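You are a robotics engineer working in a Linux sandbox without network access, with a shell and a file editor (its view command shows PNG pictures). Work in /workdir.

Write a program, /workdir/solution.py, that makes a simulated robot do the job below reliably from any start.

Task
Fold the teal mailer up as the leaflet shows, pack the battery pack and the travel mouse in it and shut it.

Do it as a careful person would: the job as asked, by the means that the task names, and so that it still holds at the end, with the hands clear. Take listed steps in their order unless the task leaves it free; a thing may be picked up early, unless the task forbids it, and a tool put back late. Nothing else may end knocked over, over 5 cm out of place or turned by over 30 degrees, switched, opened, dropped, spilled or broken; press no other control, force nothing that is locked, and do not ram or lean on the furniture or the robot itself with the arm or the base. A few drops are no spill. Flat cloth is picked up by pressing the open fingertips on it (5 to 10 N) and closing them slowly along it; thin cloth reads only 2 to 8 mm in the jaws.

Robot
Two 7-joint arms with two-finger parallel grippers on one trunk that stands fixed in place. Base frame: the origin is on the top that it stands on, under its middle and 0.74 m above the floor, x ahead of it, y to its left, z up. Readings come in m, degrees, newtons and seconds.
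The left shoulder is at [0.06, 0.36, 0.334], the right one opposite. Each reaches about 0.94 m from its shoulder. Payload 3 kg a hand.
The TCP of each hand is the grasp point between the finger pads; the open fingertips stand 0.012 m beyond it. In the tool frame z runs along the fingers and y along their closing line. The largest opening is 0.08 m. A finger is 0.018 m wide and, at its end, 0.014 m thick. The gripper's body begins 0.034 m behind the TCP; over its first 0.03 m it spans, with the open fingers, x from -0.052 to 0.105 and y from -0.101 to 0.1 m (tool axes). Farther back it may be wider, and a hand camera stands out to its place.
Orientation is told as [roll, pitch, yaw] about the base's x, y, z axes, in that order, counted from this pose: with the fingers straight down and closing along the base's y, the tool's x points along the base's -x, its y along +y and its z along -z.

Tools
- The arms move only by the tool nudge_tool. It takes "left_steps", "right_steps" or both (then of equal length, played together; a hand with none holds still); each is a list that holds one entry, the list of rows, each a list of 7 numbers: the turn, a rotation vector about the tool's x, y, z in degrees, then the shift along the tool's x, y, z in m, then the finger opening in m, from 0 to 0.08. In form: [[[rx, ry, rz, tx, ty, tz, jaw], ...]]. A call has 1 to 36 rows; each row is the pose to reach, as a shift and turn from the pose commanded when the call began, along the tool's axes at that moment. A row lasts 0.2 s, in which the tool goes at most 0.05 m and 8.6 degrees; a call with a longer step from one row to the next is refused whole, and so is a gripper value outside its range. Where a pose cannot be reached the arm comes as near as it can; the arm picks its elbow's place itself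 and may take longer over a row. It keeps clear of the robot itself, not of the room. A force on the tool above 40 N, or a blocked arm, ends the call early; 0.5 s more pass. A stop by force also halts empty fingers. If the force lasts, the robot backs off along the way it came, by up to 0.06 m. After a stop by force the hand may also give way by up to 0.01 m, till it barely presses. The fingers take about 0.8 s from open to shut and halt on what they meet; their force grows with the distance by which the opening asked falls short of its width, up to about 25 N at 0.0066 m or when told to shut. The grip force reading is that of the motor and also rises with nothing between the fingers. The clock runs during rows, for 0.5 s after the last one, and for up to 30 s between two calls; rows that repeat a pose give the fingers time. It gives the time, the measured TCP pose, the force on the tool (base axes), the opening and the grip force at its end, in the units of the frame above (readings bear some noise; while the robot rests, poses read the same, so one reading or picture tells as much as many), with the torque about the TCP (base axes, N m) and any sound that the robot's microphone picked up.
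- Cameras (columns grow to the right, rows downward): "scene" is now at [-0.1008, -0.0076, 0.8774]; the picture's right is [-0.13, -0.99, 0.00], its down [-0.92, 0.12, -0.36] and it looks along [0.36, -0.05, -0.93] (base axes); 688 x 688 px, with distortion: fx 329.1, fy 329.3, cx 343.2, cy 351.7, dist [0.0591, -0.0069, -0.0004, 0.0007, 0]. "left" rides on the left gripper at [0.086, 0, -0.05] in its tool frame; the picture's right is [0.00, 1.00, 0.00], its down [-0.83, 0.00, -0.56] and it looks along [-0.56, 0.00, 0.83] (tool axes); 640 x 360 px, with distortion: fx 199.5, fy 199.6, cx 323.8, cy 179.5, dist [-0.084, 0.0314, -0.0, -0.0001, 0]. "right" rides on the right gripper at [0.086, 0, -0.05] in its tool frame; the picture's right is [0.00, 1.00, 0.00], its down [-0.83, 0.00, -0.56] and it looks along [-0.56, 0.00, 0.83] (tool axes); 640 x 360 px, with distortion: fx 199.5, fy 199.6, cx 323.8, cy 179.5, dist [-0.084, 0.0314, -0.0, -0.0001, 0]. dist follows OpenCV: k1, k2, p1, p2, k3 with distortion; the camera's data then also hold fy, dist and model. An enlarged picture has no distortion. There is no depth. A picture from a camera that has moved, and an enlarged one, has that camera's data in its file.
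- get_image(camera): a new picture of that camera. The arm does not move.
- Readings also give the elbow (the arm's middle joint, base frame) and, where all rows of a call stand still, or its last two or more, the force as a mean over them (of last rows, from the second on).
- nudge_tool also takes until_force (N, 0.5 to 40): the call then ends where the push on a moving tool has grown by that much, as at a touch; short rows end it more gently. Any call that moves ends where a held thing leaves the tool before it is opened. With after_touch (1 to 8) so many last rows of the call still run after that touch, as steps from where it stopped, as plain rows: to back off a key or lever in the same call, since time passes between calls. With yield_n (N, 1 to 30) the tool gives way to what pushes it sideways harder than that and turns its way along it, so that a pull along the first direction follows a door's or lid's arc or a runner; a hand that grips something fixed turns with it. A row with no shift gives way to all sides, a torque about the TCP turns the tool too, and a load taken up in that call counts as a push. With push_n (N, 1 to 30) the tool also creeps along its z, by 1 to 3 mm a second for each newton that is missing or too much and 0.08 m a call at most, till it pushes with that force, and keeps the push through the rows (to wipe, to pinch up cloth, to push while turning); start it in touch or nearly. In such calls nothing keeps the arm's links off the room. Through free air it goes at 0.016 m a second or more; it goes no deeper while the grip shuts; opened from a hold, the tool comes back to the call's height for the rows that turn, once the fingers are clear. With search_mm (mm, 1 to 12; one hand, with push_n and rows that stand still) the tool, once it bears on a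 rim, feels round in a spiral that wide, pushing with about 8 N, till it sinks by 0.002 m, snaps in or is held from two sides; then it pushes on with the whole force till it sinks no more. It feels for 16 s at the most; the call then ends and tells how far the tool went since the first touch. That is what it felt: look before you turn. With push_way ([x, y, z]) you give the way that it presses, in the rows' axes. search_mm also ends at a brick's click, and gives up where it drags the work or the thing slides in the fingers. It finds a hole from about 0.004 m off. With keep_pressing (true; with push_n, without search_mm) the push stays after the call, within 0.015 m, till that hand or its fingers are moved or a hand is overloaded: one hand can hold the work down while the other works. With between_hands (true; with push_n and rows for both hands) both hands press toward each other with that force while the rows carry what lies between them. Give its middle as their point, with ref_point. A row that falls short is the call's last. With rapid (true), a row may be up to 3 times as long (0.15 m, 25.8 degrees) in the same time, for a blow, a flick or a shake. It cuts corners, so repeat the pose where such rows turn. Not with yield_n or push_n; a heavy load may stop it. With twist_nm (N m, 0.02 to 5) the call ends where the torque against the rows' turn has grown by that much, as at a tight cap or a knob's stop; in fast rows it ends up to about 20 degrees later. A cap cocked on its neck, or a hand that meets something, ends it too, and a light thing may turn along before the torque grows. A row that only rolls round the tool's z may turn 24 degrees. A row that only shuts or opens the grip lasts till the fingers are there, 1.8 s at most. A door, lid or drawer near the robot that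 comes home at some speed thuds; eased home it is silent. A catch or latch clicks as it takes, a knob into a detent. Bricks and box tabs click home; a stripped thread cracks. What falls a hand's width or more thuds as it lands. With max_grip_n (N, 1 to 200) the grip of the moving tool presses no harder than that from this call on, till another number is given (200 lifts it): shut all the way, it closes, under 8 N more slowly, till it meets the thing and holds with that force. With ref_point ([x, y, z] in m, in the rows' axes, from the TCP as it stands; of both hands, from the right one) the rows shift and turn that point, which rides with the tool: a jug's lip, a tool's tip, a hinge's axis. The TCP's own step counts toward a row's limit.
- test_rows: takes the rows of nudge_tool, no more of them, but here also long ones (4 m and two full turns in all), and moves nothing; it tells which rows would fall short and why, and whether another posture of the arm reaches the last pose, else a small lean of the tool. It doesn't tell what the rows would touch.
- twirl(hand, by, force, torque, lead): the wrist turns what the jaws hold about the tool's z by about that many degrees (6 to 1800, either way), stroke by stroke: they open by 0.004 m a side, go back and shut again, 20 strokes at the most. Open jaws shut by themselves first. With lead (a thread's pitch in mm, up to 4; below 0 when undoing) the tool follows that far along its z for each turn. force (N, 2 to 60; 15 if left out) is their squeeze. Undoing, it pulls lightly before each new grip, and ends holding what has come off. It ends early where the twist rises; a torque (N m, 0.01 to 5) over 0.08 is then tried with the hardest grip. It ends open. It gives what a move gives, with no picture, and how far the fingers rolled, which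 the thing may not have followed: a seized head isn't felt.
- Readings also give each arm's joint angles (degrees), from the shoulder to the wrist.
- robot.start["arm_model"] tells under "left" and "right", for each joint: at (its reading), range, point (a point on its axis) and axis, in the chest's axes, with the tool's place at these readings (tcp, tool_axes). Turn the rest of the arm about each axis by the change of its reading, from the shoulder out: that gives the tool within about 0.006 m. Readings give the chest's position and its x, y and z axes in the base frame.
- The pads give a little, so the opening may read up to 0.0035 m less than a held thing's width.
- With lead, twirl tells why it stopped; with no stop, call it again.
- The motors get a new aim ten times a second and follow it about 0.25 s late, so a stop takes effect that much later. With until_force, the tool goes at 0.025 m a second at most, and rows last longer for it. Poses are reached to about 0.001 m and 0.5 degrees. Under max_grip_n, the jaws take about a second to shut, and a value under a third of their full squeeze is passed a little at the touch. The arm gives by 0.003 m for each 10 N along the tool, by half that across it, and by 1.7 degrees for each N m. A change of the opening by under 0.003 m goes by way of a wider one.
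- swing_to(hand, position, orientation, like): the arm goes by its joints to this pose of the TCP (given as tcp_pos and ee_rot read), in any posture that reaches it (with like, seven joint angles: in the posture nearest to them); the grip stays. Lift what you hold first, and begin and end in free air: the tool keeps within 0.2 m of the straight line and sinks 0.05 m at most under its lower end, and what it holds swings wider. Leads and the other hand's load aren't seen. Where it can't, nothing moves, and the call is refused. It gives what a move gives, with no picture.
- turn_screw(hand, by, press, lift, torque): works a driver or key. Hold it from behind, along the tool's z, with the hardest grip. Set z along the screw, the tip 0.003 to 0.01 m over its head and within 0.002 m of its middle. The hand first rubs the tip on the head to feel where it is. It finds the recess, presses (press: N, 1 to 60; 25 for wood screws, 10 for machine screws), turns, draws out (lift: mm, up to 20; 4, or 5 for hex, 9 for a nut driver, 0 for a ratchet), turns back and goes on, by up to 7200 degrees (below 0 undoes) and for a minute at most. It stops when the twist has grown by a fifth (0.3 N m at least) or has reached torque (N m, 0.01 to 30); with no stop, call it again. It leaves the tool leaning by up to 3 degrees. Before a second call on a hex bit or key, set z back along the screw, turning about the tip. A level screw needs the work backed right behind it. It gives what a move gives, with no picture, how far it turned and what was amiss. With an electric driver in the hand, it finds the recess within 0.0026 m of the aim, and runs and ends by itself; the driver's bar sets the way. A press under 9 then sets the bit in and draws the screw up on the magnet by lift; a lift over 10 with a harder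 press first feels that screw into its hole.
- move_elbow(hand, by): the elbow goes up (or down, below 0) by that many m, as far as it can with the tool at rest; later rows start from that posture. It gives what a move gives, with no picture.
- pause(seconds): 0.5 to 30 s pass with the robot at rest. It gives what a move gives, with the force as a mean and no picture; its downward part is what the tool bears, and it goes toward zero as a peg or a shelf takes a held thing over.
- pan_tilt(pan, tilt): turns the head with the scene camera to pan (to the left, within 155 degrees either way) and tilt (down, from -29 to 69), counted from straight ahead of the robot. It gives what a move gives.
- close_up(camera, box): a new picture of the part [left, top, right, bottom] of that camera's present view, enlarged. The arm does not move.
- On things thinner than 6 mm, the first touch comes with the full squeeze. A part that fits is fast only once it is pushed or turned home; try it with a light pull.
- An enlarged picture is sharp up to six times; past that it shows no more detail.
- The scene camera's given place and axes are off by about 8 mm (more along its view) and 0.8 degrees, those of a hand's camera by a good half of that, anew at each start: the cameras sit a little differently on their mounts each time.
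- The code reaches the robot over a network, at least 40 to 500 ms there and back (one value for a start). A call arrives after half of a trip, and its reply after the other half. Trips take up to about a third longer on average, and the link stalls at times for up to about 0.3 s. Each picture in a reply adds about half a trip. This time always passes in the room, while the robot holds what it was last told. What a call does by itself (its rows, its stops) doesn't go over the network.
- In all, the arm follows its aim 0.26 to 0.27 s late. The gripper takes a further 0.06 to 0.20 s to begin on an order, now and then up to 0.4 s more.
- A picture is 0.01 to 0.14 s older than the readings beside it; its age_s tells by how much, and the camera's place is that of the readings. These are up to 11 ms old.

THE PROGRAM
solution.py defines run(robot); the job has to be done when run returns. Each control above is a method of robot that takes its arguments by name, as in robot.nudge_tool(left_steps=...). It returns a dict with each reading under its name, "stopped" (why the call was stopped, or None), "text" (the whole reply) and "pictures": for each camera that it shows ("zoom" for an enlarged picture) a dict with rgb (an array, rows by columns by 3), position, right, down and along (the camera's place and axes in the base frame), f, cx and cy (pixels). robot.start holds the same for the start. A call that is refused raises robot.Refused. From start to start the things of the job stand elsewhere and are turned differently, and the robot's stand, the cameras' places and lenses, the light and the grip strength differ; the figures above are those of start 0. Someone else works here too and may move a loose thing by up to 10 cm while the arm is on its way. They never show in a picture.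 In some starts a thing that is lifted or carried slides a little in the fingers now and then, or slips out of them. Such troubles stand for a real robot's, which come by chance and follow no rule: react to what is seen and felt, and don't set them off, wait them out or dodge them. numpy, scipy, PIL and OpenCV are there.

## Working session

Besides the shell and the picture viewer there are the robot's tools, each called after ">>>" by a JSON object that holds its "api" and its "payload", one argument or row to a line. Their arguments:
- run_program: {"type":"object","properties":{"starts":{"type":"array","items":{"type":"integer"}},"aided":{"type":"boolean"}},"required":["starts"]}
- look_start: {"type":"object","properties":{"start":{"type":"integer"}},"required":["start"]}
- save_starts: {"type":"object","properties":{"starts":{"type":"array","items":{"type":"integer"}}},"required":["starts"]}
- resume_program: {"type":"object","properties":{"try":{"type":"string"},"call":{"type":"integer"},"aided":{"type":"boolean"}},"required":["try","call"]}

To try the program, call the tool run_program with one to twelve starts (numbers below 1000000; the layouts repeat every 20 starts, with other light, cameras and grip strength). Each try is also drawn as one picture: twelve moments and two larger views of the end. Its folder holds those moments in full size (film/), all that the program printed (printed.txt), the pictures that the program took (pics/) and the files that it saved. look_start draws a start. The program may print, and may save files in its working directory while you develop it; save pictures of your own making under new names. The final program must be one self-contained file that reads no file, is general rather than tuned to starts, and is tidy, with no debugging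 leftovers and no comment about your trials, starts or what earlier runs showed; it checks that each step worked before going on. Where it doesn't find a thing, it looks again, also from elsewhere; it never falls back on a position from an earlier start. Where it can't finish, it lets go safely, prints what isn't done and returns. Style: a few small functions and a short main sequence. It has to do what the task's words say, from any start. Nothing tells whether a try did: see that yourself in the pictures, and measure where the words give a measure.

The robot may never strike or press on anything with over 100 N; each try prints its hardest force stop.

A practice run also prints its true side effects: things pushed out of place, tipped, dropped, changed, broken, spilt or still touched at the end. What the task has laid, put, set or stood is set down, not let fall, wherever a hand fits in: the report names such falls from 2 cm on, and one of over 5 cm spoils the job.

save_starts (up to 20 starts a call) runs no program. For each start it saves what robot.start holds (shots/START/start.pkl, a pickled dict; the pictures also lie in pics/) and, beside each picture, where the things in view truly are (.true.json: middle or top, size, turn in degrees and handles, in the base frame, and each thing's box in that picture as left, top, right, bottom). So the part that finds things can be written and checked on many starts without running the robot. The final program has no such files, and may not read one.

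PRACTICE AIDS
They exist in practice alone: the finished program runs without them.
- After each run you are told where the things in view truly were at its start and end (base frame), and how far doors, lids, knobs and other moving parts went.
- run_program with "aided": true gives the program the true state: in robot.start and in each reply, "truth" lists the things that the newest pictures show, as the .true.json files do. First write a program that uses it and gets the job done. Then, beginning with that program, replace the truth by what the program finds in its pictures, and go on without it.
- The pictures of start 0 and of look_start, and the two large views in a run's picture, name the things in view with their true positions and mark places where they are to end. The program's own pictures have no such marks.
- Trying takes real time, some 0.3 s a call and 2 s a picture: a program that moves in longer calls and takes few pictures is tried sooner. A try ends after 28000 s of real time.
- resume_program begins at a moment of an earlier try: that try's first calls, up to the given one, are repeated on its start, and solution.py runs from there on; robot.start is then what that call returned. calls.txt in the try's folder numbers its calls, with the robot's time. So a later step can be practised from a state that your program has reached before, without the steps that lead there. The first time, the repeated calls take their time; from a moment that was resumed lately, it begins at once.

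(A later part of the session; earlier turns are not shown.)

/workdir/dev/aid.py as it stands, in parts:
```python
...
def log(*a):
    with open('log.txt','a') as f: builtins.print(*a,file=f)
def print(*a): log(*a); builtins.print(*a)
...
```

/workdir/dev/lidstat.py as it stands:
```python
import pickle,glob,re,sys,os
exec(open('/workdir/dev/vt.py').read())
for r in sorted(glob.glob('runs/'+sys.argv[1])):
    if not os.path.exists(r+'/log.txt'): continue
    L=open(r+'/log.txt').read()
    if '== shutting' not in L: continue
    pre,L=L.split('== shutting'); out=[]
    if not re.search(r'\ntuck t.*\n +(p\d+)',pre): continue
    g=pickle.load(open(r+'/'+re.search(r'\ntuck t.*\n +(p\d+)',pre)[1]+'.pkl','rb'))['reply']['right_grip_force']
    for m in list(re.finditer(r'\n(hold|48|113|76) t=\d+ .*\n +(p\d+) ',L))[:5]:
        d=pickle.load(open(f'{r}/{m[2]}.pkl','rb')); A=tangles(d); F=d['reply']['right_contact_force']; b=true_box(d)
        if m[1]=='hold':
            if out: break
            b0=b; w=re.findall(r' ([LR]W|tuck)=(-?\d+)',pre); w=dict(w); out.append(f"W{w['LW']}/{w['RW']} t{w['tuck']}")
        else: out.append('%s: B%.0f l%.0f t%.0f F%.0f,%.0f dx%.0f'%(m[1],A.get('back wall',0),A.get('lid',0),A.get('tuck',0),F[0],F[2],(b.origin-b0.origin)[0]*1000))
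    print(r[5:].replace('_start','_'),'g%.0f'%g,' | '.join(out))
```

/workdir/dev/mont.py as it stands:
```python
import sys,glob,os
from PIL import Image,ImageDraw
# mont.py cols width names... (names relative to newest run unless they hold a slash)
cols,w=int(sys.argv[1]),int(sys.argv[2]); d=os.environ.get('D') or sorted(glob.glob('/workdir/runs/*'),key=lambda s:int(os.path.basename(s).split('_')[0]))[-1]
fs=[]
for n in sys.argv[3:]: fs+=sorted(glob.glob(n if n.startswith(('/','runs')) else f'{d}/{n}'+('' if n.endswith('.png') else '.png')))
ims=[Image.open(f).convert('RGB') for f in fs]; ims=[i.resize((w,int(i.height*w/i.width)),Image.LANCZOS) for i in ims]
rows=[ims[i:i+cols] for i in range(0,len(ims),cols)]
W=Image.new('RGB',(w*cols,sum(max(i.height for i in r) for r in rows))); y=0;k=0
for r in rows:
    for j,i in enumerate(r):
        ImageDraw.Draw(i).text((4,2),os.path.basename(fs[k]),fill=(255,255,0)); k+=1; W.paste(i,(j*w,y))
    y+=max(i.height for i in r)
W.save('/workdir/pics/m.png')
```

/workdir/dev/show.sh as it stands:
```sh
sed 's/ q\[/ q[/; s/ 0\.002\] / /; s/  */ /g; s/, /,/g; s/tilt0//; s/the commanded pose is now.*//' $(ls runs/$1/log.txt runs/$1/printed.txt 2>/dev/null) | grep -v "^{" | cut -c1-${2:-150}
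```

View /workdir/pics/m.png

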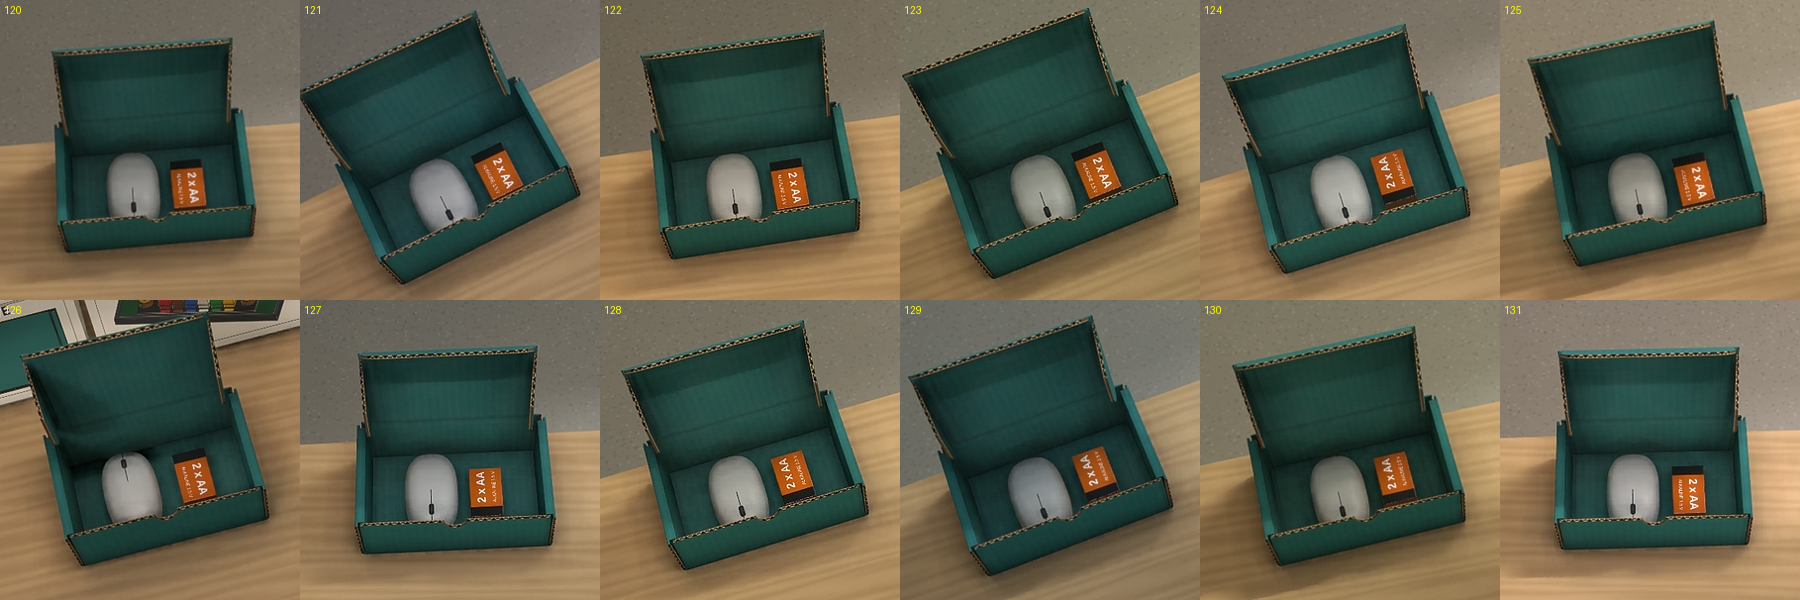

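View /workdir/runs/086_start130/film.png

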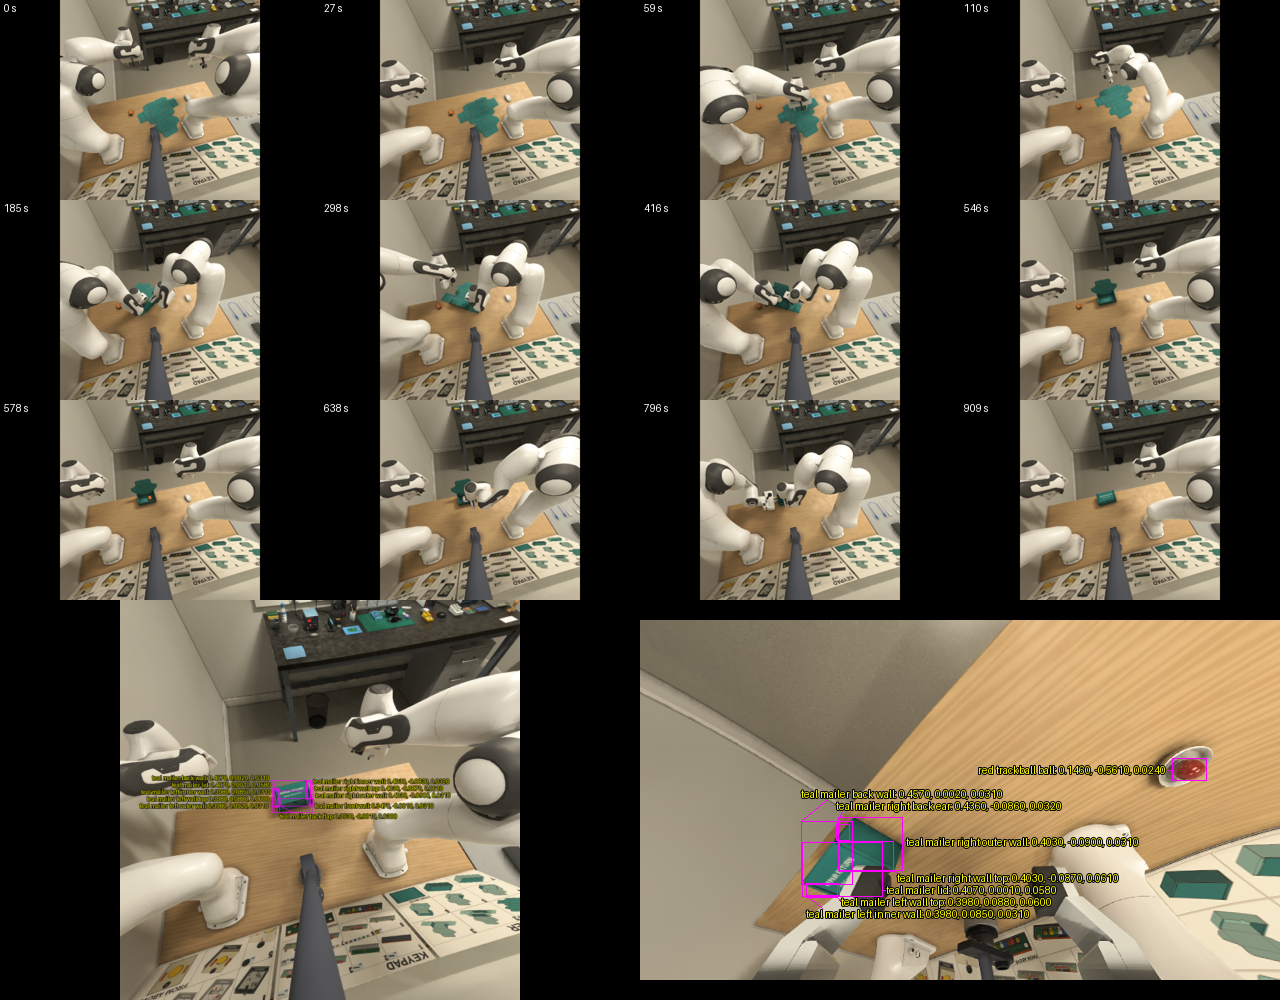

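```bash
cd /workdir && sh dev/show.sh 086_start130 170 | sed -n '/^lid t/,/== packing/p;/== shutting/,$p'; echo; sh dev/show.sh 086_start121 170 | sed -n '/^lid t/,/== the right/p'; python dev/lidstat.py '08[2-6]*' | cut -c1-170 | tail -50
```

```text
lid t=373 l p[0.3929,0.0293,0.2091] d[-0.5 -0.8 -0.3] F[1.6,-1.3,0.9] g0.0027 q[ 37 0 -2 141 48 51 -125]
 p18 LOOK t=377 #181 [0.38,0.38] [0.379 0.068] -125 | 
ear3 t=388 r p[0.335,-0.0565,0.0603] d[-1.7 0.2 5.5] F[-4.8,2.0,18.6] g0.08 q[ 63 16 -22 149 -90 6 -11]
eased t=395 r p[0.3404,-0.061,0.0632] d[-0.9 0.1 3.9] F[-1.4,0.9,13.6] g0.08 q[ 62 15 -22 150 -86 6 -16]
 p19 LOOK t=395 #192 [0.5] BW~81 [0.379 0.068] -125 | 
90 t=406 l p[0.4314,0.1602,0.1237] d[ 0.2 -0.2 0.3] F[-0.5,1.2,-0.5] g0.0 q[ 27 3 1 152 0 24 -7]
over t=410 l p[0.4093,0.1298,0.0756] d[-0.7 -0.3 1. ] F[1.3,0.6,1.0] g0.0604 q[ 30 11 3 152 -1 16 -1]
145 t=413 l p[0.4129,0.1349,0.0407] d[-0.7 -0.3 1.1] F[-1.1,-0.1,1.9] g0.0316 q[ 30 18 2 151 -3 11 0]
 p20 LOOK t=413 #200 [0.33,0.33] [0.376 0.066] -123 | 
jaw t=416 l p[0.4107,0.1371,0.0357] d[-0.2 0.1 0.7] F[-0.1,1.2,2.5] g0.0283 q[ 30 19 2 151 -2 10 1]
STOP 417.3 #202 nudge_tool stopped in row 4 (right hand): the force on the tool passed its limit at 40 N (the readings are from after the stop); 
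jaw t=424 l p[0.4161,0.1436,0.0378] d[ 0.5 -0.5 1.9] F[-2.1,-1.8,10.3] g0.0085 q[ 9 20 19 151 10 12 -16]
sq t=426 l p[0.4163,0.1428,0.0379] d[ 0.7 -1.2 2.9] F[-0.7,-2.8,9.7] g0.0085 q[ 30 18 0 151 -3 10 0]
 p21 LOOK t=426 #209 [0.44,0.44] [0.376 0.063] -123 | 
palm t=434 l p[0.4155,0.1439,0.0302] d[0. 0. 0.] F[-0.2,-0.1,2.1] g0.0091 q[ 30 20 1 151 -3 9 0]
seat t=438 l p[0.4161,0.1439,0.029] d[-0.6 0.7 7.4] F[-3.6,5.0,24.8] g0.0096 q[ 31 20 0 151 -4 8 1]
TXT 440.6 heard: click,click
seat t=441 l p[0.4162,0.1431,0.0277] d[-1. 0.2 8.1] F[-6.0,1.6,27.0] g0.0128 q[ 31 20 0 151 -3 8 1]
== the right side 444.7 #216
 p22 LOOK t=446 #220 [0.43,0.44] [0.376 0.064] -123 | 
down t=454 l p[0.3903,0.0878,0.0428] d[0.3 0.3 0.8] F[0.6,0.3,1.5] g0.0093 q[ 43 18 -3 149 4 12 36]
 p23 LOOK t=454 #227 [0.49,0.49] [ 0.4 -0.001] -90 | 
up t=474 r p[0.3939,-0.106,0.1175] d[-1.1 0.2 -0.3] F[0.4,-0.6,-0.7] g0.0 q[ 24 4 10 153 87 28 42]
 p24 LOOK t=477 #238 [0.47,0.47] ROW~38 [ 0.401 -0.002] -90 | 
top t=486 l p[0.394,0.1323,0.0687] d[-0.9 0.9 5.2] F[-4.9,3.5,17.2] g0.0799 q[ 29 12 9 157 26 5 12]
 p25 LOOK t=486 #245 [0.58] [ 0.401 -0.002] -90 | 
90 t=496 r p[0.3929,-0.1076,0.1242] d[0.9 0.7 0.8] F[0.6,-1.2,-0.1] g0.0 q[ 35 2 2 153 1 24 36]
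over t=500 r p[0.392,-0.0709,0.0762] d[0.2 0.4 1.6] F[-0.6,-3.4,1.4] g0.0599 q[ 38 13 3 148 -2 18 42]
STOP 502.9 #250 nudge_tool stopped in row 10 (left hand): the force on the tool passed its limit at 40 N (the readings are from after the stop); 
145 t=504 r p[0.3916,-0.0772,0.0403] d[-0.2 0.4 0.7] F[0.2,1.3,2.0] g0.0368 q[ 38 20 2 148 -3 13 42]
 p26 LOOK t=504 #254 [0.32,0.25] [ 0.403 -0.001] -90 | 
jaw t=507 r p[0.3932,-0.0786,0.036] d[-0.2 0.7 1. ] F[-0.6,0.8,2.3] g0.0275 q[ 37 20 2 148 -2 12 41]
jaw t=511 r p[0.393,-0.0891,0.0373] d[-0.5 -1.2 1.4] F[-1.1,-0.3,2.5] g0.0102 q[ 22 21 16 151 6 5 30]
sq t=512 r p[0.3934,-0.0886,0.0369] d[-0.1 -0.8 1.9] F[0.1,-1.1,5.0] g0.009 q[ 37 20 1 149 -1 12 40]
 p27 LOOK t=512 #260 [0.37,0.26] [ 0.403 -0.003] -89 | 
palm t=520 r p[0.3938,-0.0882,0.0305] d[0.3 0.2 0.7] F[1.7,1.0,2.4] g0.0089 q[ 38 21 0 148 -2 11 41]
TXT 523.4 heard: click,click
seat t=523 r p[0.3942,-0.0879,0.0284] d[-0.5 -0.7 6.9] F[-3.0,-4.9,23.1] g0.0091 q[ 39 22 0 148 -2 10 41]
seat t=526 r p[0.3941,-0.0869,0.0278] d[-0.6 -0.7 8.5] F[-3.5,-4.5,28.4] g0.0121 q[ 38 22 1 148 -2 9 40]
== packing the battery pack and the travel mouse 542.9 #270
== shutting the lid 757.1 #392
hold t=772 l p[0.3863,0.0932,0.0725] d[-0.2 0.5 2.6] F[-1.6,-0.2,16.4] g0.0002 q[ 18 26 -3 149 106 75 5]
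48 t=781 r p[0.3542,0.0111,0.1477] d[1.1 0.2 0.8] F[1.4,0.1,0.7] g0.0798 q[ 44 11 4 133 16 49 -55]
113 t=786 r p[0.3846,0.0109,0.109] d[-0.2 -0.6 1.2] F[-2.4,-0.5,2.9] g0.0498 q[ 52 14 -2 140 -5 24 -38]
113 t=792 r p[0.3865,0.0114,0.1063] d[ 0.1 -0.1 -0.8] F[-2.6,-0.2,2.9] g0.0481 q[ 54 14 -5 140 -6 23 -36]
113 t=799 r p[0.3871,0.011,0.1077] d[-1. -0.6 1.1] F[-5.1,-1.6,3.5] g0.0447 q[ 54 14 -5 141 -10 21 -33]
80 t=803 r p[0.3759,0.0106,0.0871] d[0. 0. 0.] F[-1.0,-0.2,1.7] g0.0444 q[ 64 17 -15 144 -29 12 -14]
 p45 LOOK t=816 #413 [0.35,0.35] lid~73 [ 0.403 -0.002] -89 | 
hold t=829 l p[0.3903,0.0958,0.0729] d[-0.4 1.2 3. ] F[-2.5,1.7,18.3] g0.0002 q[ 18 25 -3 149 105 75 6]
reopened t=840 r p[0.4424,0.0126,0.192] d[ 0.4 -1.2 -0.4] F[-0.4,0.2,0.3] g0.0003 q[ 43 6 1 138 -38 25 -13]
 p46 LOOK t=847 #424 [0.52] lid~71 tuck~109 [ 0.403 -0.002] -89 | 
48 t=858 r p[0.3558,0.0112,0.147] d[-0.3 -1.1 0.1] F[0.4,-0.8,0.7] g0.08 q[ 49 11 -1 133 17 50 -56]
113 t=864 r p[0.3868,0.0125,0.1085] d[-0.9 -0.3 0.7] F[-2.7,1.6,1.0] g0.0522 q[ 56 14 -7 140 -2 24 -39]
76 t=867 r p[0.3755,0.0114,0.082] d[ 0.5 -1.2 0.4] F[0.2,0.7,0.7] g0.052 q[ 68 18 -19 144 -23 12 -18]
80 t=869 r p[0.3651,0.0119,0.083] d[-0.2 -0.5 0.6] F[0.8,-0.8,2.1] g0.072 q[ 54 16 -3 142 -4 20 -37]
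90 t=877 r p[0.3654,0.0118,0.0737] d[ 0.6 -0.6 3.9] F[3.5,-3.7,12.9] g0.0724 q[ 48 18 2 139 4 24 -44]
 p47 LOOK t=908 #442 [0.58] lid~100 [ 0.404 -0. ] -88 | 
The mailer is folded,packed and shut.
The mailer is folded,packed and shut.

lid t=377 l p[0.3896,0.0317,0.2099] d[ 0.3 -0.8 0.5] F[1.4,-1.3,0.0] g0.0024 q[ 38 -1 -2 142 48 50 -124]
 p17 LOOK t=382 #171 [0.37,0.37] [0.374 0.07 ] -125 | 
ear3 t=394 r p[0.3312,-0.0534,0.0595] d[-1.8 0.3 5.3] F[-5.6,3.1,18.0] g0.0803 q[ 64 16 -22 148 -91 5 -10]
eased t=401 r p[0.3367,-0.0578,0.0627] d[-0.9 0.4 3.5] F[-2.1,3.3,12.2] g0.0803 q[ 63 16 -22 149 -88 6 -15]
 p18 LOOK t=401 #182 [0.49,0.49] BW~85 [0.375 0.07 ] -125 | 
90 t=414 l p[0.4264,0.1633,0.123] d[-0.7 0.2 -0.4] F[0.0,1.9,-0.3] g0.0001 q[ 26 2 2 154 -1 24 -6]
over t=419 l p[0.4055,0.133,0.0741] d[-0.5 0.3 -0.5] F[0.3,-0.3,1.8] g0.06 q[ 29 11 4 153 -3 16 1]
145 t=422 l p[0.4094,0.1375,0.0389] d[-0.2 -0.3 -0.7] F[-1.0,-0.6,1.1] g0.0332 q[ 29 18 2 152 -5 10 1]
 p19 LOOK t=422 #190 [0.33,0.33] [0.373 0.07 ] -123 | 
jaw t=426 l p[0.4077,0.1408,0.0343] d[ 0.5 -0.1 -0.7] F[-1.4,-1.6,1.7] g0.0282 q[ 29 19 2 152 -4 9 2]
STOP 427.7 #192 nudge_tool stopped in row 5 (right hand): the force on the tool passed its limit at 40 N (the readings are from after the stop); 
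jaw t=435 l p[0.4121,0.1477,0.0369] d[ 0.2 -0.3 1. ] F[-0.4,0.3,2.7] g0.0088 q[ 7 20 21 152 9 11 -15]
sq t=437 l p[0.4117,0.1475,0.0369] d[-0.2 -0.5 1.9] F[-0.2,-2.0,6.3] g0.0088 q[ 29 18 2 152 -4 9 2]
 p20 LOOK t=437 #199 [0.45,0.45] [0.373 0.069] -123 | 
palm t=447 l p[0.4126,0.1485,0.0314] d[0. 0. 0.] F[0.6,-0.9,2.1] g0.009 q[ 28 19 2 152 -4 9 1]
TXT 450.1 heard: click,click
seat t=450 l p[0.4131,0.1479,0.0286] d[-0.6 0.3 6.8] F[-3.9,2.2,22.7] g0.0093 q[ 29 20 1 152 -5 8 1]
seat t=453 l p[0.4134,0.1476,0.0277] d[-0.8 0.6 7.7] F[-5.2,3.6,25.8] g0.0124 q[ 28 20 2 152 -5 8 1]
== the right side 457.7 #206
084_40 g20 W95/98 t44 | 48: B91 l44 t44 F2,2 dx0 | 113: B91 l47 t113 F-3,2 dx1 | 76: B91 l70 t110 F0,4 dx0
084_45 g20 W97/98 t44 | 48: B91 l44 t44 F1,2 dx0 | 113: B91 l48 t112 F-3,3 dx0 | 76: B91 l70 t107 F-2,6 dx0
084_58 g33 W98/97 t43 | 48: B91 l45 t43 F0,2 dx0 | 113: B91 l46 t113 F0,3 dx0 | 76: B91 l73 t104 F-2,5 dx0
084_72 g20 W96/98 t44 | 48: B91 l45 t44 F1,2 dx0 | 113: B91 l48 t111 F-2,1 dx0 | 76: B91 l71 t104 F-3,6 dx0
084_82 g32 48: B84 l55 t48 F1,1 dx-1 | 113: B84 l59 t103 F-4,2 dx-1 | 76: B84 l81 t95 F-2,3 dx-1
084_83 g35 W94/98 t44 | 48: B91 l44 t44 F3,2 dx0 | 113: B91 l46 t106 F-2,2 dx0 | 76: B91 l71 t105 F-2,6 dx0
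084_87 g40 48: B84 l55 t47 F1,1 dx-1 | 113: B84 l60 t98 F-3,3 dx-1 | 113: B84 l61 t108 F-3,2 dx-1 | 76: B84 l84 t95 F0,3 dx-1
084_93 g27 W94/96 t44 | 48: B91 l45 t44 F2,-0 dx0 | 113: B91 l48 t109 F-3,4 dx0 | 76: B90 l73 t103 F-2,4 dx0
084_97 g25 48: B84 l56 t47 F1,0 dx-5 | 113: B84 l61 t98 F-3,2 dx-5 | 76: B85 l80 t96 F0,3 dx-5
085_100 g40 W96/99 t45 | 48: B91 l45 t45 F1,2 dx0 | 113: B91 l48 t113 F-2,2 dx0 | 76: B91 l71 t106 F-2,4 dx0
085_101 g27 W96/96 t44 | 48: B91 l45 t44 F2,1 dx0 | 113: B91 l49 t111 F-2,3 dx0 | 76: B91 l72 t105 F-3,5 dx0
085_110 g43 W99/97 t46 | 48: B91 l44 t46 F0,2 dx0 | 113: B91 l48 t113 F-2,3 dx0 | 76: B90 l72 t107 F-3,5 dx0
085_114 g28 W94/97 t44 | 48: B91 l44 t44 F1,2 dx0 | 113: B91 l45 t114 F1,2 dx-1 | 76: B91 l70 t106 F-1,6 dx-1
085_116 g22 W97/98 t44 | 48: B91 l44 t44 F1,3 dx0 | 113: B91 l47 t111 F-3,3 dx0 | 76: B91 l71 t106 F-4,6 dx0
085_119 g39 W94/96 t43 | 48: B91 l45 t43 F-0,2 dx0 | 113: B91 l49 t111 F-3,3 dx0 | 76: B91 l72 t104 F-3,5 dx0
085_86 g25 W97/98 t44 | 48: B91 l45 t44 F2,1 dx0 | 113: B91 l46 t112 F0,3 dx0 | 76: B91 l71 t108 F4,3 dx0
085_88 g38 W98/98 t44 | 48: B91 l44 t44 F2,2 dx0 | 113: B91 l48 t110 F-3,4 dx0 | 76: B91 l71 t106 F-4,5 dx0
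085_95 g26 W96/96 t44 | 48: B91 l45 t44 F1,1 dx0 | 113: B91 l48 t111 F-2,2 dx0 | 76: B91 l72 t104 F-3,5 dx0
```

```bash
cd /workdir && for r in 084_start82 084_start87 084_start97 085_start110 085_start100 085_start95; do echo $r; sh dev/show.sh $r 200 | awk '/^[a-zA-Z0-9=]/{tag=$1" "$2} /STOP/{if($0~/force/)printf "[STOP] "} match($0,/ BW=[0-9]+/){printf "%s:%s; ",tag,substr($0,RSTART+4,RLENGTH-4)}'; echo; done; D=runs/086_start130 python dev/mont.py 4 450 p44 p45 p46 p47
```

```text
084_start82
lid t=402:92; eased t=429:86; down t=499:84; wing170 t=754:88; twisted t=814:84; wing170 t=841:86; 80 t=894:91; reopened t=964:84; 
084_start87
lid t=385:92; eased t=410:85; [STOP] wing170 t=748:88; twisted t=806:83; wing170 t=829:87; 80 t=881:91; reopened t=949:84; 
084_start97
[STOP] lid t=378:88; eased t=401:82; item t=566:84; wing170 t=672:88; twisted t=726:83; wing170 t=748:86; 80 t=796:91; reopened t=861:84; 
085_start110
lid t=426:92; ear3 t=444:90; eased t=452:83; [STOP] [STOP] wing170 t=774:88; twisted t=833:83; wing170 t=856:87; 48 t=908:91; 
085_start100
lid t=399:90; eased t=426:83; wing170 t=797:88; twisted t=858:83; wing170 t=882:87; 48 t=934:91; 
085_start95
lid t=373:92; eased t=395:86; == the:84; [STOP] wing170 t=704:87; twisted t=758:84; wing170 t=779:86; 48 t=827:91; 
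```

View /workdir/pics/m.png

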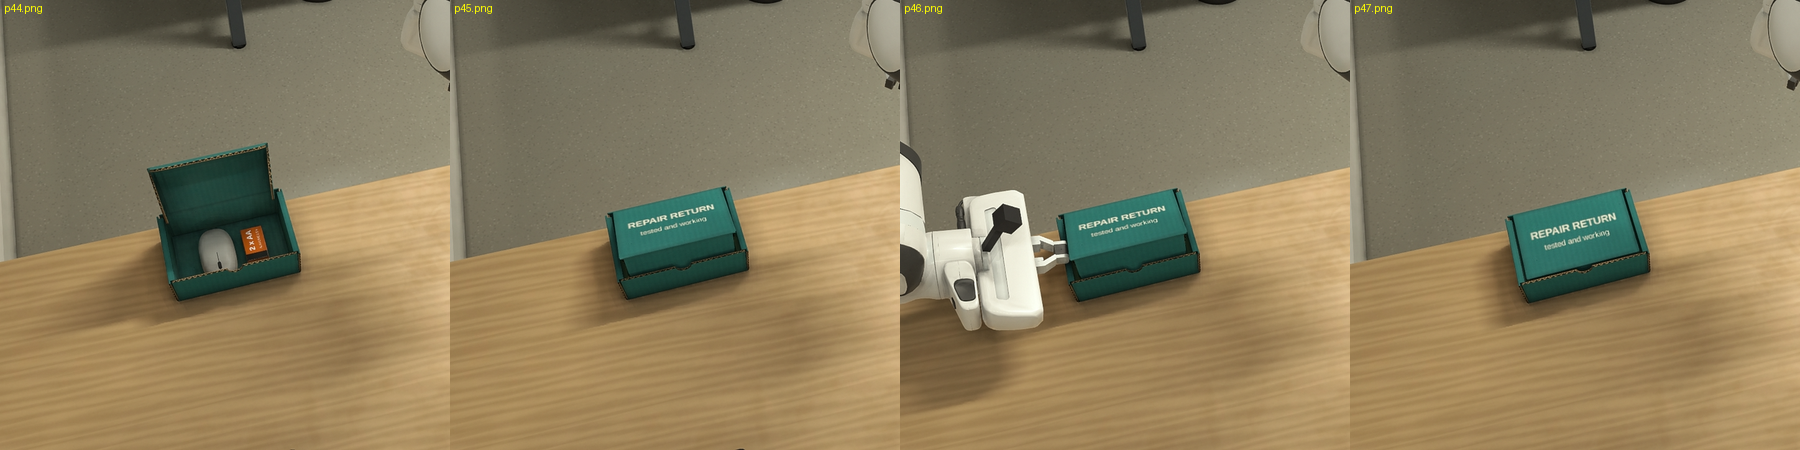

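```bash
cd /workdir && cat > dev/retries.py <<'EOF'
import glob,re,sys,collections
for d in sorted(glob.glob('runs/%s*'%sys.argv[1])):
    T=open(d+'/log.txt').read(); L=T.split('\n'); c=collections.Counter(l.split()[0] for l in L if l.strip())
    print(d[-3:],' '.join('%s%d'%(k[:4],c[k]) for k in 'dragged worked down folded peg levered up lid sq palm item shifted in tuck wing170 113 hold ELBOW REFUSED'.split() if c[k]))
    print('    ',' '.join(re.findall(r'\w+~-?\d+',T)),'|',' '.join(re.findall(r'close \w+ \w+ ([\d.]+)',T)),'|',[l[:60] for l in L if l.startswith('TXT') and 'click' not in l], len(re.findall('click',T)))
EOF
python dev/retries.py 086 | cut -c1-420
```

```text
120 drag2 down3 fold1 peg2 leve2 up2 lid1 sq2 palm2 item4 shif2 in2 tuck1 wing2 1131 hold1
     FW~-0 FW~0 FW~0 FW~56 FW~87 RFE~84 RBE~84 FW~88 LFE~86 LBE~85 LOW~41 BW~84 ROW~39 lid~-12 LW~-1 tuck~1 lid~2 LW~99 tuck~-2 lid~1 RW~3 tuck~-1 lid~-0 RW~100 tuck~46 lid~88 | 0.91 0.87 0.89 0.90 | [] 4
121 drag1 down3 fold1 peg2 leve2 up2 lid1 sq2 palm2 item4 shif2 in2 tuck1 wing2 1131 hold1
     FW~0 FW~0 FW~56 FW~87 RFE~86 RBE~85 FW~87 LFE~84 LBE~85 LOW~39 BW~85 ROW~41 lid~-12 LW~-2 tuck~-0 lid~2 LW~102 tuck~-2 lid~3 RW~1 tuck~-3 lid~-1 RW~103 tuck~43 lid~88 | 0.77 0.81 0.95 0.96 | [] 4
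122 drag1 down3 fold1 peg2 leve2 up2 lid1 sq2 palm2 item4 shif2 in2 tuck1 wing2 1131 hold1
     FW~-0 FW~0 FW~57 FW~88 RFE~84 RBE~84 FW~88 LFE~84 LBE~84 LOW~39 BW~82 ROW~40 lid~-9 LW~-4 tuck~-2 lid~3 LW~101 tuck~-3 lid~3 RW~0 tuck~-3 lid~0 RW~97 tuck~44 lid~89 | 0.82 0.87 0.95 0.96 | [] 4
123 drag3 work1 down3 fold1 peg2 leve2 up2 lid1 sq2 palm2 item4 shif2 in2 tuck1 wing2 1131 hold1
     FW~-0 FW~0 FW~0 FW~0 FW~57 FW~88 RFE~83 RBE~84 FW~88 LFE~87 LBE~86 LOW~42 BW~83 ROW~39 lid~-12 LW~-1 tuck~1 lid~1 LW~96 tuck~1 lid~0 RW~5 tuck~1 lid~-1 RW~101 tuck~42 lid~99 | 0.92 0.85 0.93 0.96 | [] 4
124 drag1 down3 fold1 peg2 leve2 up2 lid1 sq2 palm2 item5 shif3 in2 tuck1 wing2 1131 hold1
     FW~-0 FW~-0 FW~56 FW~87 RFE~85 RBE~85 FW~88 LFE~86 LBE~85 LOW~41 BW~83 ROW~39 lid~-11 LW~-1 tuck~0 lid~3 LW~102 tuck~-4 lid~3 RW~1 tuck~-5 lid~0 RW~98 tuck~56 lid~89 | 0.89 0.88 0.89 0.99 0.93 | [] 4
125 drag1 down3 fold1 peg2 leve2 up2 lid1 sq2 palm2 item4 shif2 in2 tuck1 wing2 1131 hold1
     FW~0 FW~0 FW~57 FW~87 RFE~84 RBE~85 FW~89 LFE~83 LBE~85 LOW~38 BW~84 ROW~41 lid~-12 LW~-1 tuck~-0 lid~1 LW~111 tuck~1 lid~0 RW~6 tuck~3 lid~-0 RW~96 tuck~45 lid~99 | 0.86 0.60 0.94 0.96 | [] 4
126 drag2 down4 fold2 peg2 leve3 up2 lid1 sq2 palm2 item8 shif3 in2 tuck1 wing2 1131 hold1 ELBO2
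     FW~-0 FW~-0 FW~-0 FW~56 FW~57 FW~88 RFE~85 RBE~85 FW~88 LFE~84 LBE~85 LOW~39 FW~88 BW~18 BW~84 ROW~40 lid~-12 LW~-2 tuck~0 lid~0 LW~110 tuck~3 lid~0 RW~5 tuck~4 lid~-0 RW~98 tuck~43 lid~87 | 0.98 0.92 0.92 0.88 0.87 0.83 0.87 0.87 | [] 4
127 drag2 down3 fold1 peg2 leve2 up2 lid1 sq2 palm2 item4 shif2 in2 tuck1 wing2 1131 hold1
     FW~0 FW~1 FW~0 FW~56 FW~87 RFE~86 RBE~85 FW~87 LFE~84 LBE~83 LOW~39 BW~86 ROW~41 lid~-12 LW~-2 tuck~-0 lid~2 LW~96 tuck~-1 lid~2 RW~4 tuck~0 lid~-1 RW~99 tuck~45 lid~88 | 0.86 0.88 0.83 0.98 0.98 | [] 4
128 drag1 down3 fold1 peg2 leve2 up3 lid1 sq2 palm2 item5 shif2 in2 tuck1 wing2 1131 hold1
     FW~0 FW~1 FW~57 FW~86 RFE~85 RBE~85 FW~87 LFE~83 LBE~84 LOW~0 LOW~39 BW~84 ROW~40 lid~-12 LW~-2 tuck~-0 lid~2 LW~100 tuck~-1 lid~2 RW~4 tuck~-0 lid~0 RW~97 tuck~44 lid~100 | 0.77 0.83 0.97 0.98 0.98 | [] 4
129 drag2 down3 fold1 peg2 leve2 up2 lid1 sq2 palm2 item4 shif2 in2 tuck1 wing2 1131 hold1
     FW~1 FW~1 FW~1 FW~57 FW~88 RFE~84 RBE~84 FW~88 LFE~85 LBE~84 LOW~39 BW~82 ROW~39 lid~-12 LW~-2 tuck~-1 lid~3 LW~101 tuck~-3 lid~3 RW~1 tuck~-3 lid~-0 RW~101 tuck~44 lid~88 | 0.86 0.81 0.93 0.96 | [] 4
130 drag2 down3 fold1 peg2 leve2 up2 lid1 sq2 palm2 item4 shif2 in2 tuck1 wing2 1134 hold2
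     FW~0 FW~0 FW~1 FW~56 FW~88 RFE~84 RBE~84 FW~87 LFE~86 LBE~84 LOW~41 BW~81 ROW~38 lid~-10 LW~-5 tuck~-2 lid~3 LW~101 tuck~-3 lid~3 RW~1 tuck~-3 lid~0 RW~99 tuck~46 lid~73 lid~71 tuck~109 lid~100 | 0.84 0.89 0.94 0.96 | [] 4
131 drag2 down3 fold1 peg2 leve2 up2 lid1 sq2 palm2 item4 shif2 in2 tuck1 wing2 1131 hold1
     FW~-0 FW~1 FW~1 FW~56 FW~87 RFE~84 RBE~83 FW~87 LFE~87 LBE~85 LOW~41 BW~84 ROW~39 lid~-11 LW~-3 tuck~-0 lid~2 LW~97 tuck~-1 lid~2 RW~4 tuck~-0 lid~0 RW~93 tuck~46 lid~89 | 0.83 0.86 0.98 0.96 | [] 4
```

```bash
cd /workdir && sh dev/show.sh 086_start128 150 | sed -n '/== the back wall/,/^lid t/p;/== packing/,/== the left wing/p'; echo; sh dev/show.sh 086_start126 130 | sed -n '/== clearing/,/== the front/p;/== packing/,/== the left wing/p;/ELBOW/p' | grep -v find; grep -n "" runs/086_start128/calls.txt | sed -n '135,175p' | cut -c1-150
```

```text
== the back wall and the left side 279.6 #136
 p14 LOOK t=280 #139 [0.47,0.47] [0.379 0.067] -125 | 
grip t=289 r p[0.32,0.0804,0.0423] d[1.4 1.6 0.3] F[0.7,-0.2,1.5] g0.0025 q[ 59 26 1 134 -2 20 6]
up t=307 l p[0.434,0.1566,0.1183] d[-0.3 0.7 0.5] F[0.0,0.1,0.5] g0.0003 q[ 13 10 5 142 46 50 36]
 p15 LOOK t=310 #153 [0.29,0.29] LOW~0 [0.377 0.069] -125 | 
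up t=326 l p[0.4334,0.159,0.1076] d[ 0.1 1.3 -0.2] F[0.2,0.2,0.5] g0.0003 q[ 14 12 4 142 46 49 34]
 p16 LOOK t=329 #164 [0.28,0.28] LOW~39 [0.378 0.069] -125 | 
 p17 LOOK t=335 #169 [0.24,0.24] [0.378 0.07 ] -125 | 
lifted t=358 l p[0.5628,-0.0801,0.051] d[ 0.1 -0. 0.1] F[0.6,-0.2,0.1] g0.0698 q[ 38 65 4 54 -1 91 -84]
lid t=368 l p[0.3919,0.0343,0.2098] d[-0.1 1.3 0.4] F[0.8,-1.5,1.3] g0.0025 q[ 37 -1 -2 141 48 51 -126]
== packing the battery pack and the travel mouse 530.1 #274
 p28 LOOK t=530 #277 [0.67] [0.401 0.001] -91 | 
 find p29 battery pack 0.00 [0.385 0.291] 165 
 find p30 travel mouse 0.00 [ 0.304 -0.48 ] 6 
 find p31 battery pack 0.00 [0.385 0.291] 165 
 close battery pack 0.83 [0.386 0.291] 164 
item t=542 l p[0.3869,0.29,0.0181] d[ 0.6 -0.5 -0.7] F[-0.9,0.0,-0.2] g0.0311 q[ 11 18 1 164 0 -2 -4]
 p32 LOOK t=542 #296 [0.67] [0.401 -91 | 
in t=551 l p[0.4047,-0.0325,0.0318] d[ 1.6 -1.2 1. ] F[-0.1,0.2,-1.1] g0.0311 q[ 45 29 3 131 -3 20 51]
 p33 LOOK t=561 #304 [0.66] [0.401 0.001] -91 | 
 find p34 travel mouse 0.00 [ 0.304 -0.48 ] 6 
 find p35 travel mouse 0.00 [ 0.304 -0.48 ] 186 
 close travel mouse 0.97 [ 0.304 -0.479] 6 
item t=573 r p[0.3085,-0.4783,0.0221] d[0.8 0.5 0.4] F[-0.3,0.3,0.4] g0.0497 q[-24 12 -2 165 -27 18 -6]
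shifted t=578 r p[0.3666,-0.2207,0.0224] d[0.5 1.1 0.2] F[0.5,0.1,-0.4] g0.0497 q[ 3 18 18 154 -34 26 -2]
 p36 LOOK t=584 #325 [0.66] [0.402 0.001] -90 | 
 find p37 travel mouse 0.00 [ 0.363 -0.221] 56 
 find p38 travel mouse 0.00 [ 0.363 -0.221] 56 
 close travel mouse 0.98 [ 0.364 -0.223] 57 
item t=595 r p[0.3622,-0.2231,0.0223] d[-1.5 0.2 1. ] F[-0.2,0.4,-0.2] g0.0494 q[ 24 16 0 165 -3 -1 -30]
 p39 LOOK t=595 #340 [0.64] [0.402 0.001] -90 | 
STOP 598.0 #341 nudge_tool stopped in row 8 (right hand): the held thing left the tool; 
 p40 LOOK t=604 #347 [0.66] [0.402 0.001] -90 | 
 find p41 travel mouse 0.00 [ 0.369 -0.225] 53 
 find p42 travel mouse 0.00 [ 0.369 -0.225] 53 
 close travel mouse 0.98 [ 0.369 -0.227] 54 
item t=616 r p[0.3696,-0.2268,0.0217] d[ 0.5 -0.3 0.4] F[0.3,1.0,-0.4] g0.0497 q[ 22 17 0 164 -4 -1 -27]
 p43 LOOK t=616 #362 [0.64] [0.401 0.001] -90 | 
in t=625 r p[0.4033,0.0228,0.0336] d[-0.3 -0. 0.3] F[0.1,-0.1,-1.3] g0.0497 q[ 52 28 -4 133 5 19 45]
 p44 LOOK t=635 #370 [0.68] [0.402 0.001] -90 | 
== the left wing 634.6 #371

== clearing the work area 30.2 #17
 close travel mouse 0.98 [0.115 0.178] 3 
item t=49 r p[0.1219,0.1778,0.0212] d[ 0.5 -0.4 0.2] F[0.6,0.1,-0.5] g0.0503 q[ 74 36 3 117 42 45 38]
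shifted t=60 r p[0.3926,-0.3907,0.0232] d[-0.2 -1. 1.7] F[-0.2,-0.2,-1.1] g0.0503 q[ 22 22 -33 151 70 46 10]
== the front wall 66.7 #43
ELBOW 357 [0.2718,0.4327,0.5697] [-38 36 67 142 -43 32 -62]
ELBOW 388 [0.2624,0.4159,0.5808] [-38 35 79 137 -31 47 -62]
== packing the battery pack and the travel mouse 673.2 #309
 p30 LOOK t=673 #312 [0.64] [0.399 0.003] -91 | 
 close travel mouse 0.92 [ 0.391 -0.383] 96 
item t=693 r p[0.3912,-0.3834,0.0207] d[ 0.4 0. -0.6] F[0.2,0.0,0.7] g0.0498 q[ -4 17 0 165 -2 -1 81]
 p34 LOOK t=693 #331 [0.65] [0.399 -91 | 
STOP 696.2 #332 nudge_tool stopped in row 7 (right hand): the held thing left the tool; 
 p35 LOOK t=705 #338 [0.65] [0.399 0.003] -91 | 
 close travel mouse 0.92 [ 0.395 -0.383] 95 
item t=725 r p[0.3954,-0.3838,0.0219] d[ 0.3 -0.9 0.6] F[-0.1,-0.3,0.1] g0.0498 q[ -5 17 0 164 -1 0 82]
 p39 LOOK t=725 #357 [0.65] [0.399 -91 | 
in t=736 r p[0.4032,0.0248,0.0352] d[1.7 0.7 1.9] F[-1.0,-0.6,-0.6] g0.0498 q[ 22 30 22 131 -29 23 70]
 p40 LOOK t=746 #365 [0.64] [0.401 0.003] -91 | 
 close battery pack 0.88 [ 0.278 -0.453] 40 
item t=762 r p[0.2801,-0.4576,0.0191] d[-0.2 -1.1 0. ] F[0.1,-0.4,0.0] g0.0533 q[-27 12 4 168 24 20 2]
STOP 764.5 #379 nudge_tool stopped in row 10 (right hand): the held thing left the tool; 
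shifted t=764 r p[0.355,-0.3708,0.0332] d[0. 0. 0.] F[-0.7,-0.1,-0.3] g0.0002 q[-14 12 10 160 13 27 11]
 p43 LOOK t=772 #385 [0.65] [0.399 0.003] -91 | 
 close battery pack 0.87 [ 0.323 -0.42 ] 50 
item t=788 r p[0.3258,-0.4227,0.0192] d[-0. -0.6 0. ] F[-0.9,0.4,1.0] g0.0534 q[-16 13 4 165 23 17 6]
shifted t=793 r p[0.3667,-0.2247,0.0206] d[-0.9 0.1 0.9] F[0.4,0.2,-1.1] g0.0534 q[ 6 17 14 156 6 22 18]
 p46 LOOK t=800 #405 [0.66] [0.399 0.003] -91 | 
 close battery pack 0.83 [ 0.364 -0.224] 87 
item t=814 r p[0.3624,-0.2241,0.0188] d[-1.2 0.1 0. ] F[-0.6,0.3,0.3] g0.0316 q[ 24 17 0 164 -3 -1 -60]
 p49 LOOK t=814 #420 [0.64] [0.399 -91 | 
STOP 819.1 #421 nudge_tool stopped in row 17 (right hand): the held thing left the tool; 
 p50 LOOK t=827 #427 [0.65] [0.399 0.003] -91 | 
 close battery pack 0.87 [ 0.372 -0.215] 195 
item t=843 r p[0.3727,-0.2154,0.018] d[ 0.6 -0.1 -0.8] F[0.3,0.1,0.2] g0.0312 q[ 25 18 0 162 1 0 9]
 p53 LOOK t=843 #442 [0.64] [0.399 -91 | 
STOP 847.6 #443 nudge_tool stopped in row 13 (right hand): the held thing left the tool; 
 p54 LOOK t=856 #449 [0.66] [0.399 0.003] -91 | 
 close battery pack 0.87 [ 0.376 -0.194] -2 
item t=871 r p[0.3758,-0.1941,0.018] d[-0.5 -0.2 -0.8] F[-0.4,-0.2,0.6] g0.0312 q[ 28 19 0 160 1 1 29]
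 p57 LOOK t=871 #464 [0.59] [0.399 0.001] -91 | 
in t=880 r p[0.4008,-0.0311,0.0308] d[0.1 0.5 0. ] F[0.3,0.7,-0.8] g0.0312 q[ 39 25 4 141 -7 14 50]
 p58 LOOK t=890 #472 [0.65] [0.399 -91 | 
== the left wing 890.2 #473
135:135 276.5 s get_image
136:136 279.6 s nudge_tool
137:137 279.7 s close_up
138:138 279.8 s get_image
139:139 279.9 s get_image
140:140 284.3 s swing_to
141:141 287.3 s nudge_tool
142:142 288.7 s nudge_tool
143:143 293.2 s swing_to
144:144 295.2 s nudge_tool
145:145 296.5 s nudge_tool
146:146 297.9 s nudge_tool
147:147 300.1 s nudge_tool
148:148 302.1 s nudge_tool
149:149 306.9 s nudge_tool
150:150 309.8 s nudge_tool
151:151 309.9 s close_up
152:152 309.9 s get_image
153:153 310.0 s get_image
154:154 313.0 s swing_to
155:155 314.8 s nudge_tool
156:156 316.2 s nudge_tool
157:157 317.6 s nudge_tool
158:158 319.8 s nudge_tool
159:159 321.7 s nudge_tool
160:160 326.5 s nudge_tool
161:161 329.3 s nudge_tool
162:162 329.3 s close_up
163:163 329.4 s get_image
164:164 329.5 s get_image
165:165 333.0 s nudge_tool
166:166 334.6 s nudge_tool
167:167 334.6 s close_up
168:168 334.7 s get_image
169:169 334.8 s get_image
170:170 339.1 s swing_to
171:171 341.3 s nudge_tool
172:172 343.1 s nudge_tool
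173:173 345.1 s nudge_tool
174:174 348.5 s swing_to
175:175 350.9 s nudge_tool
```

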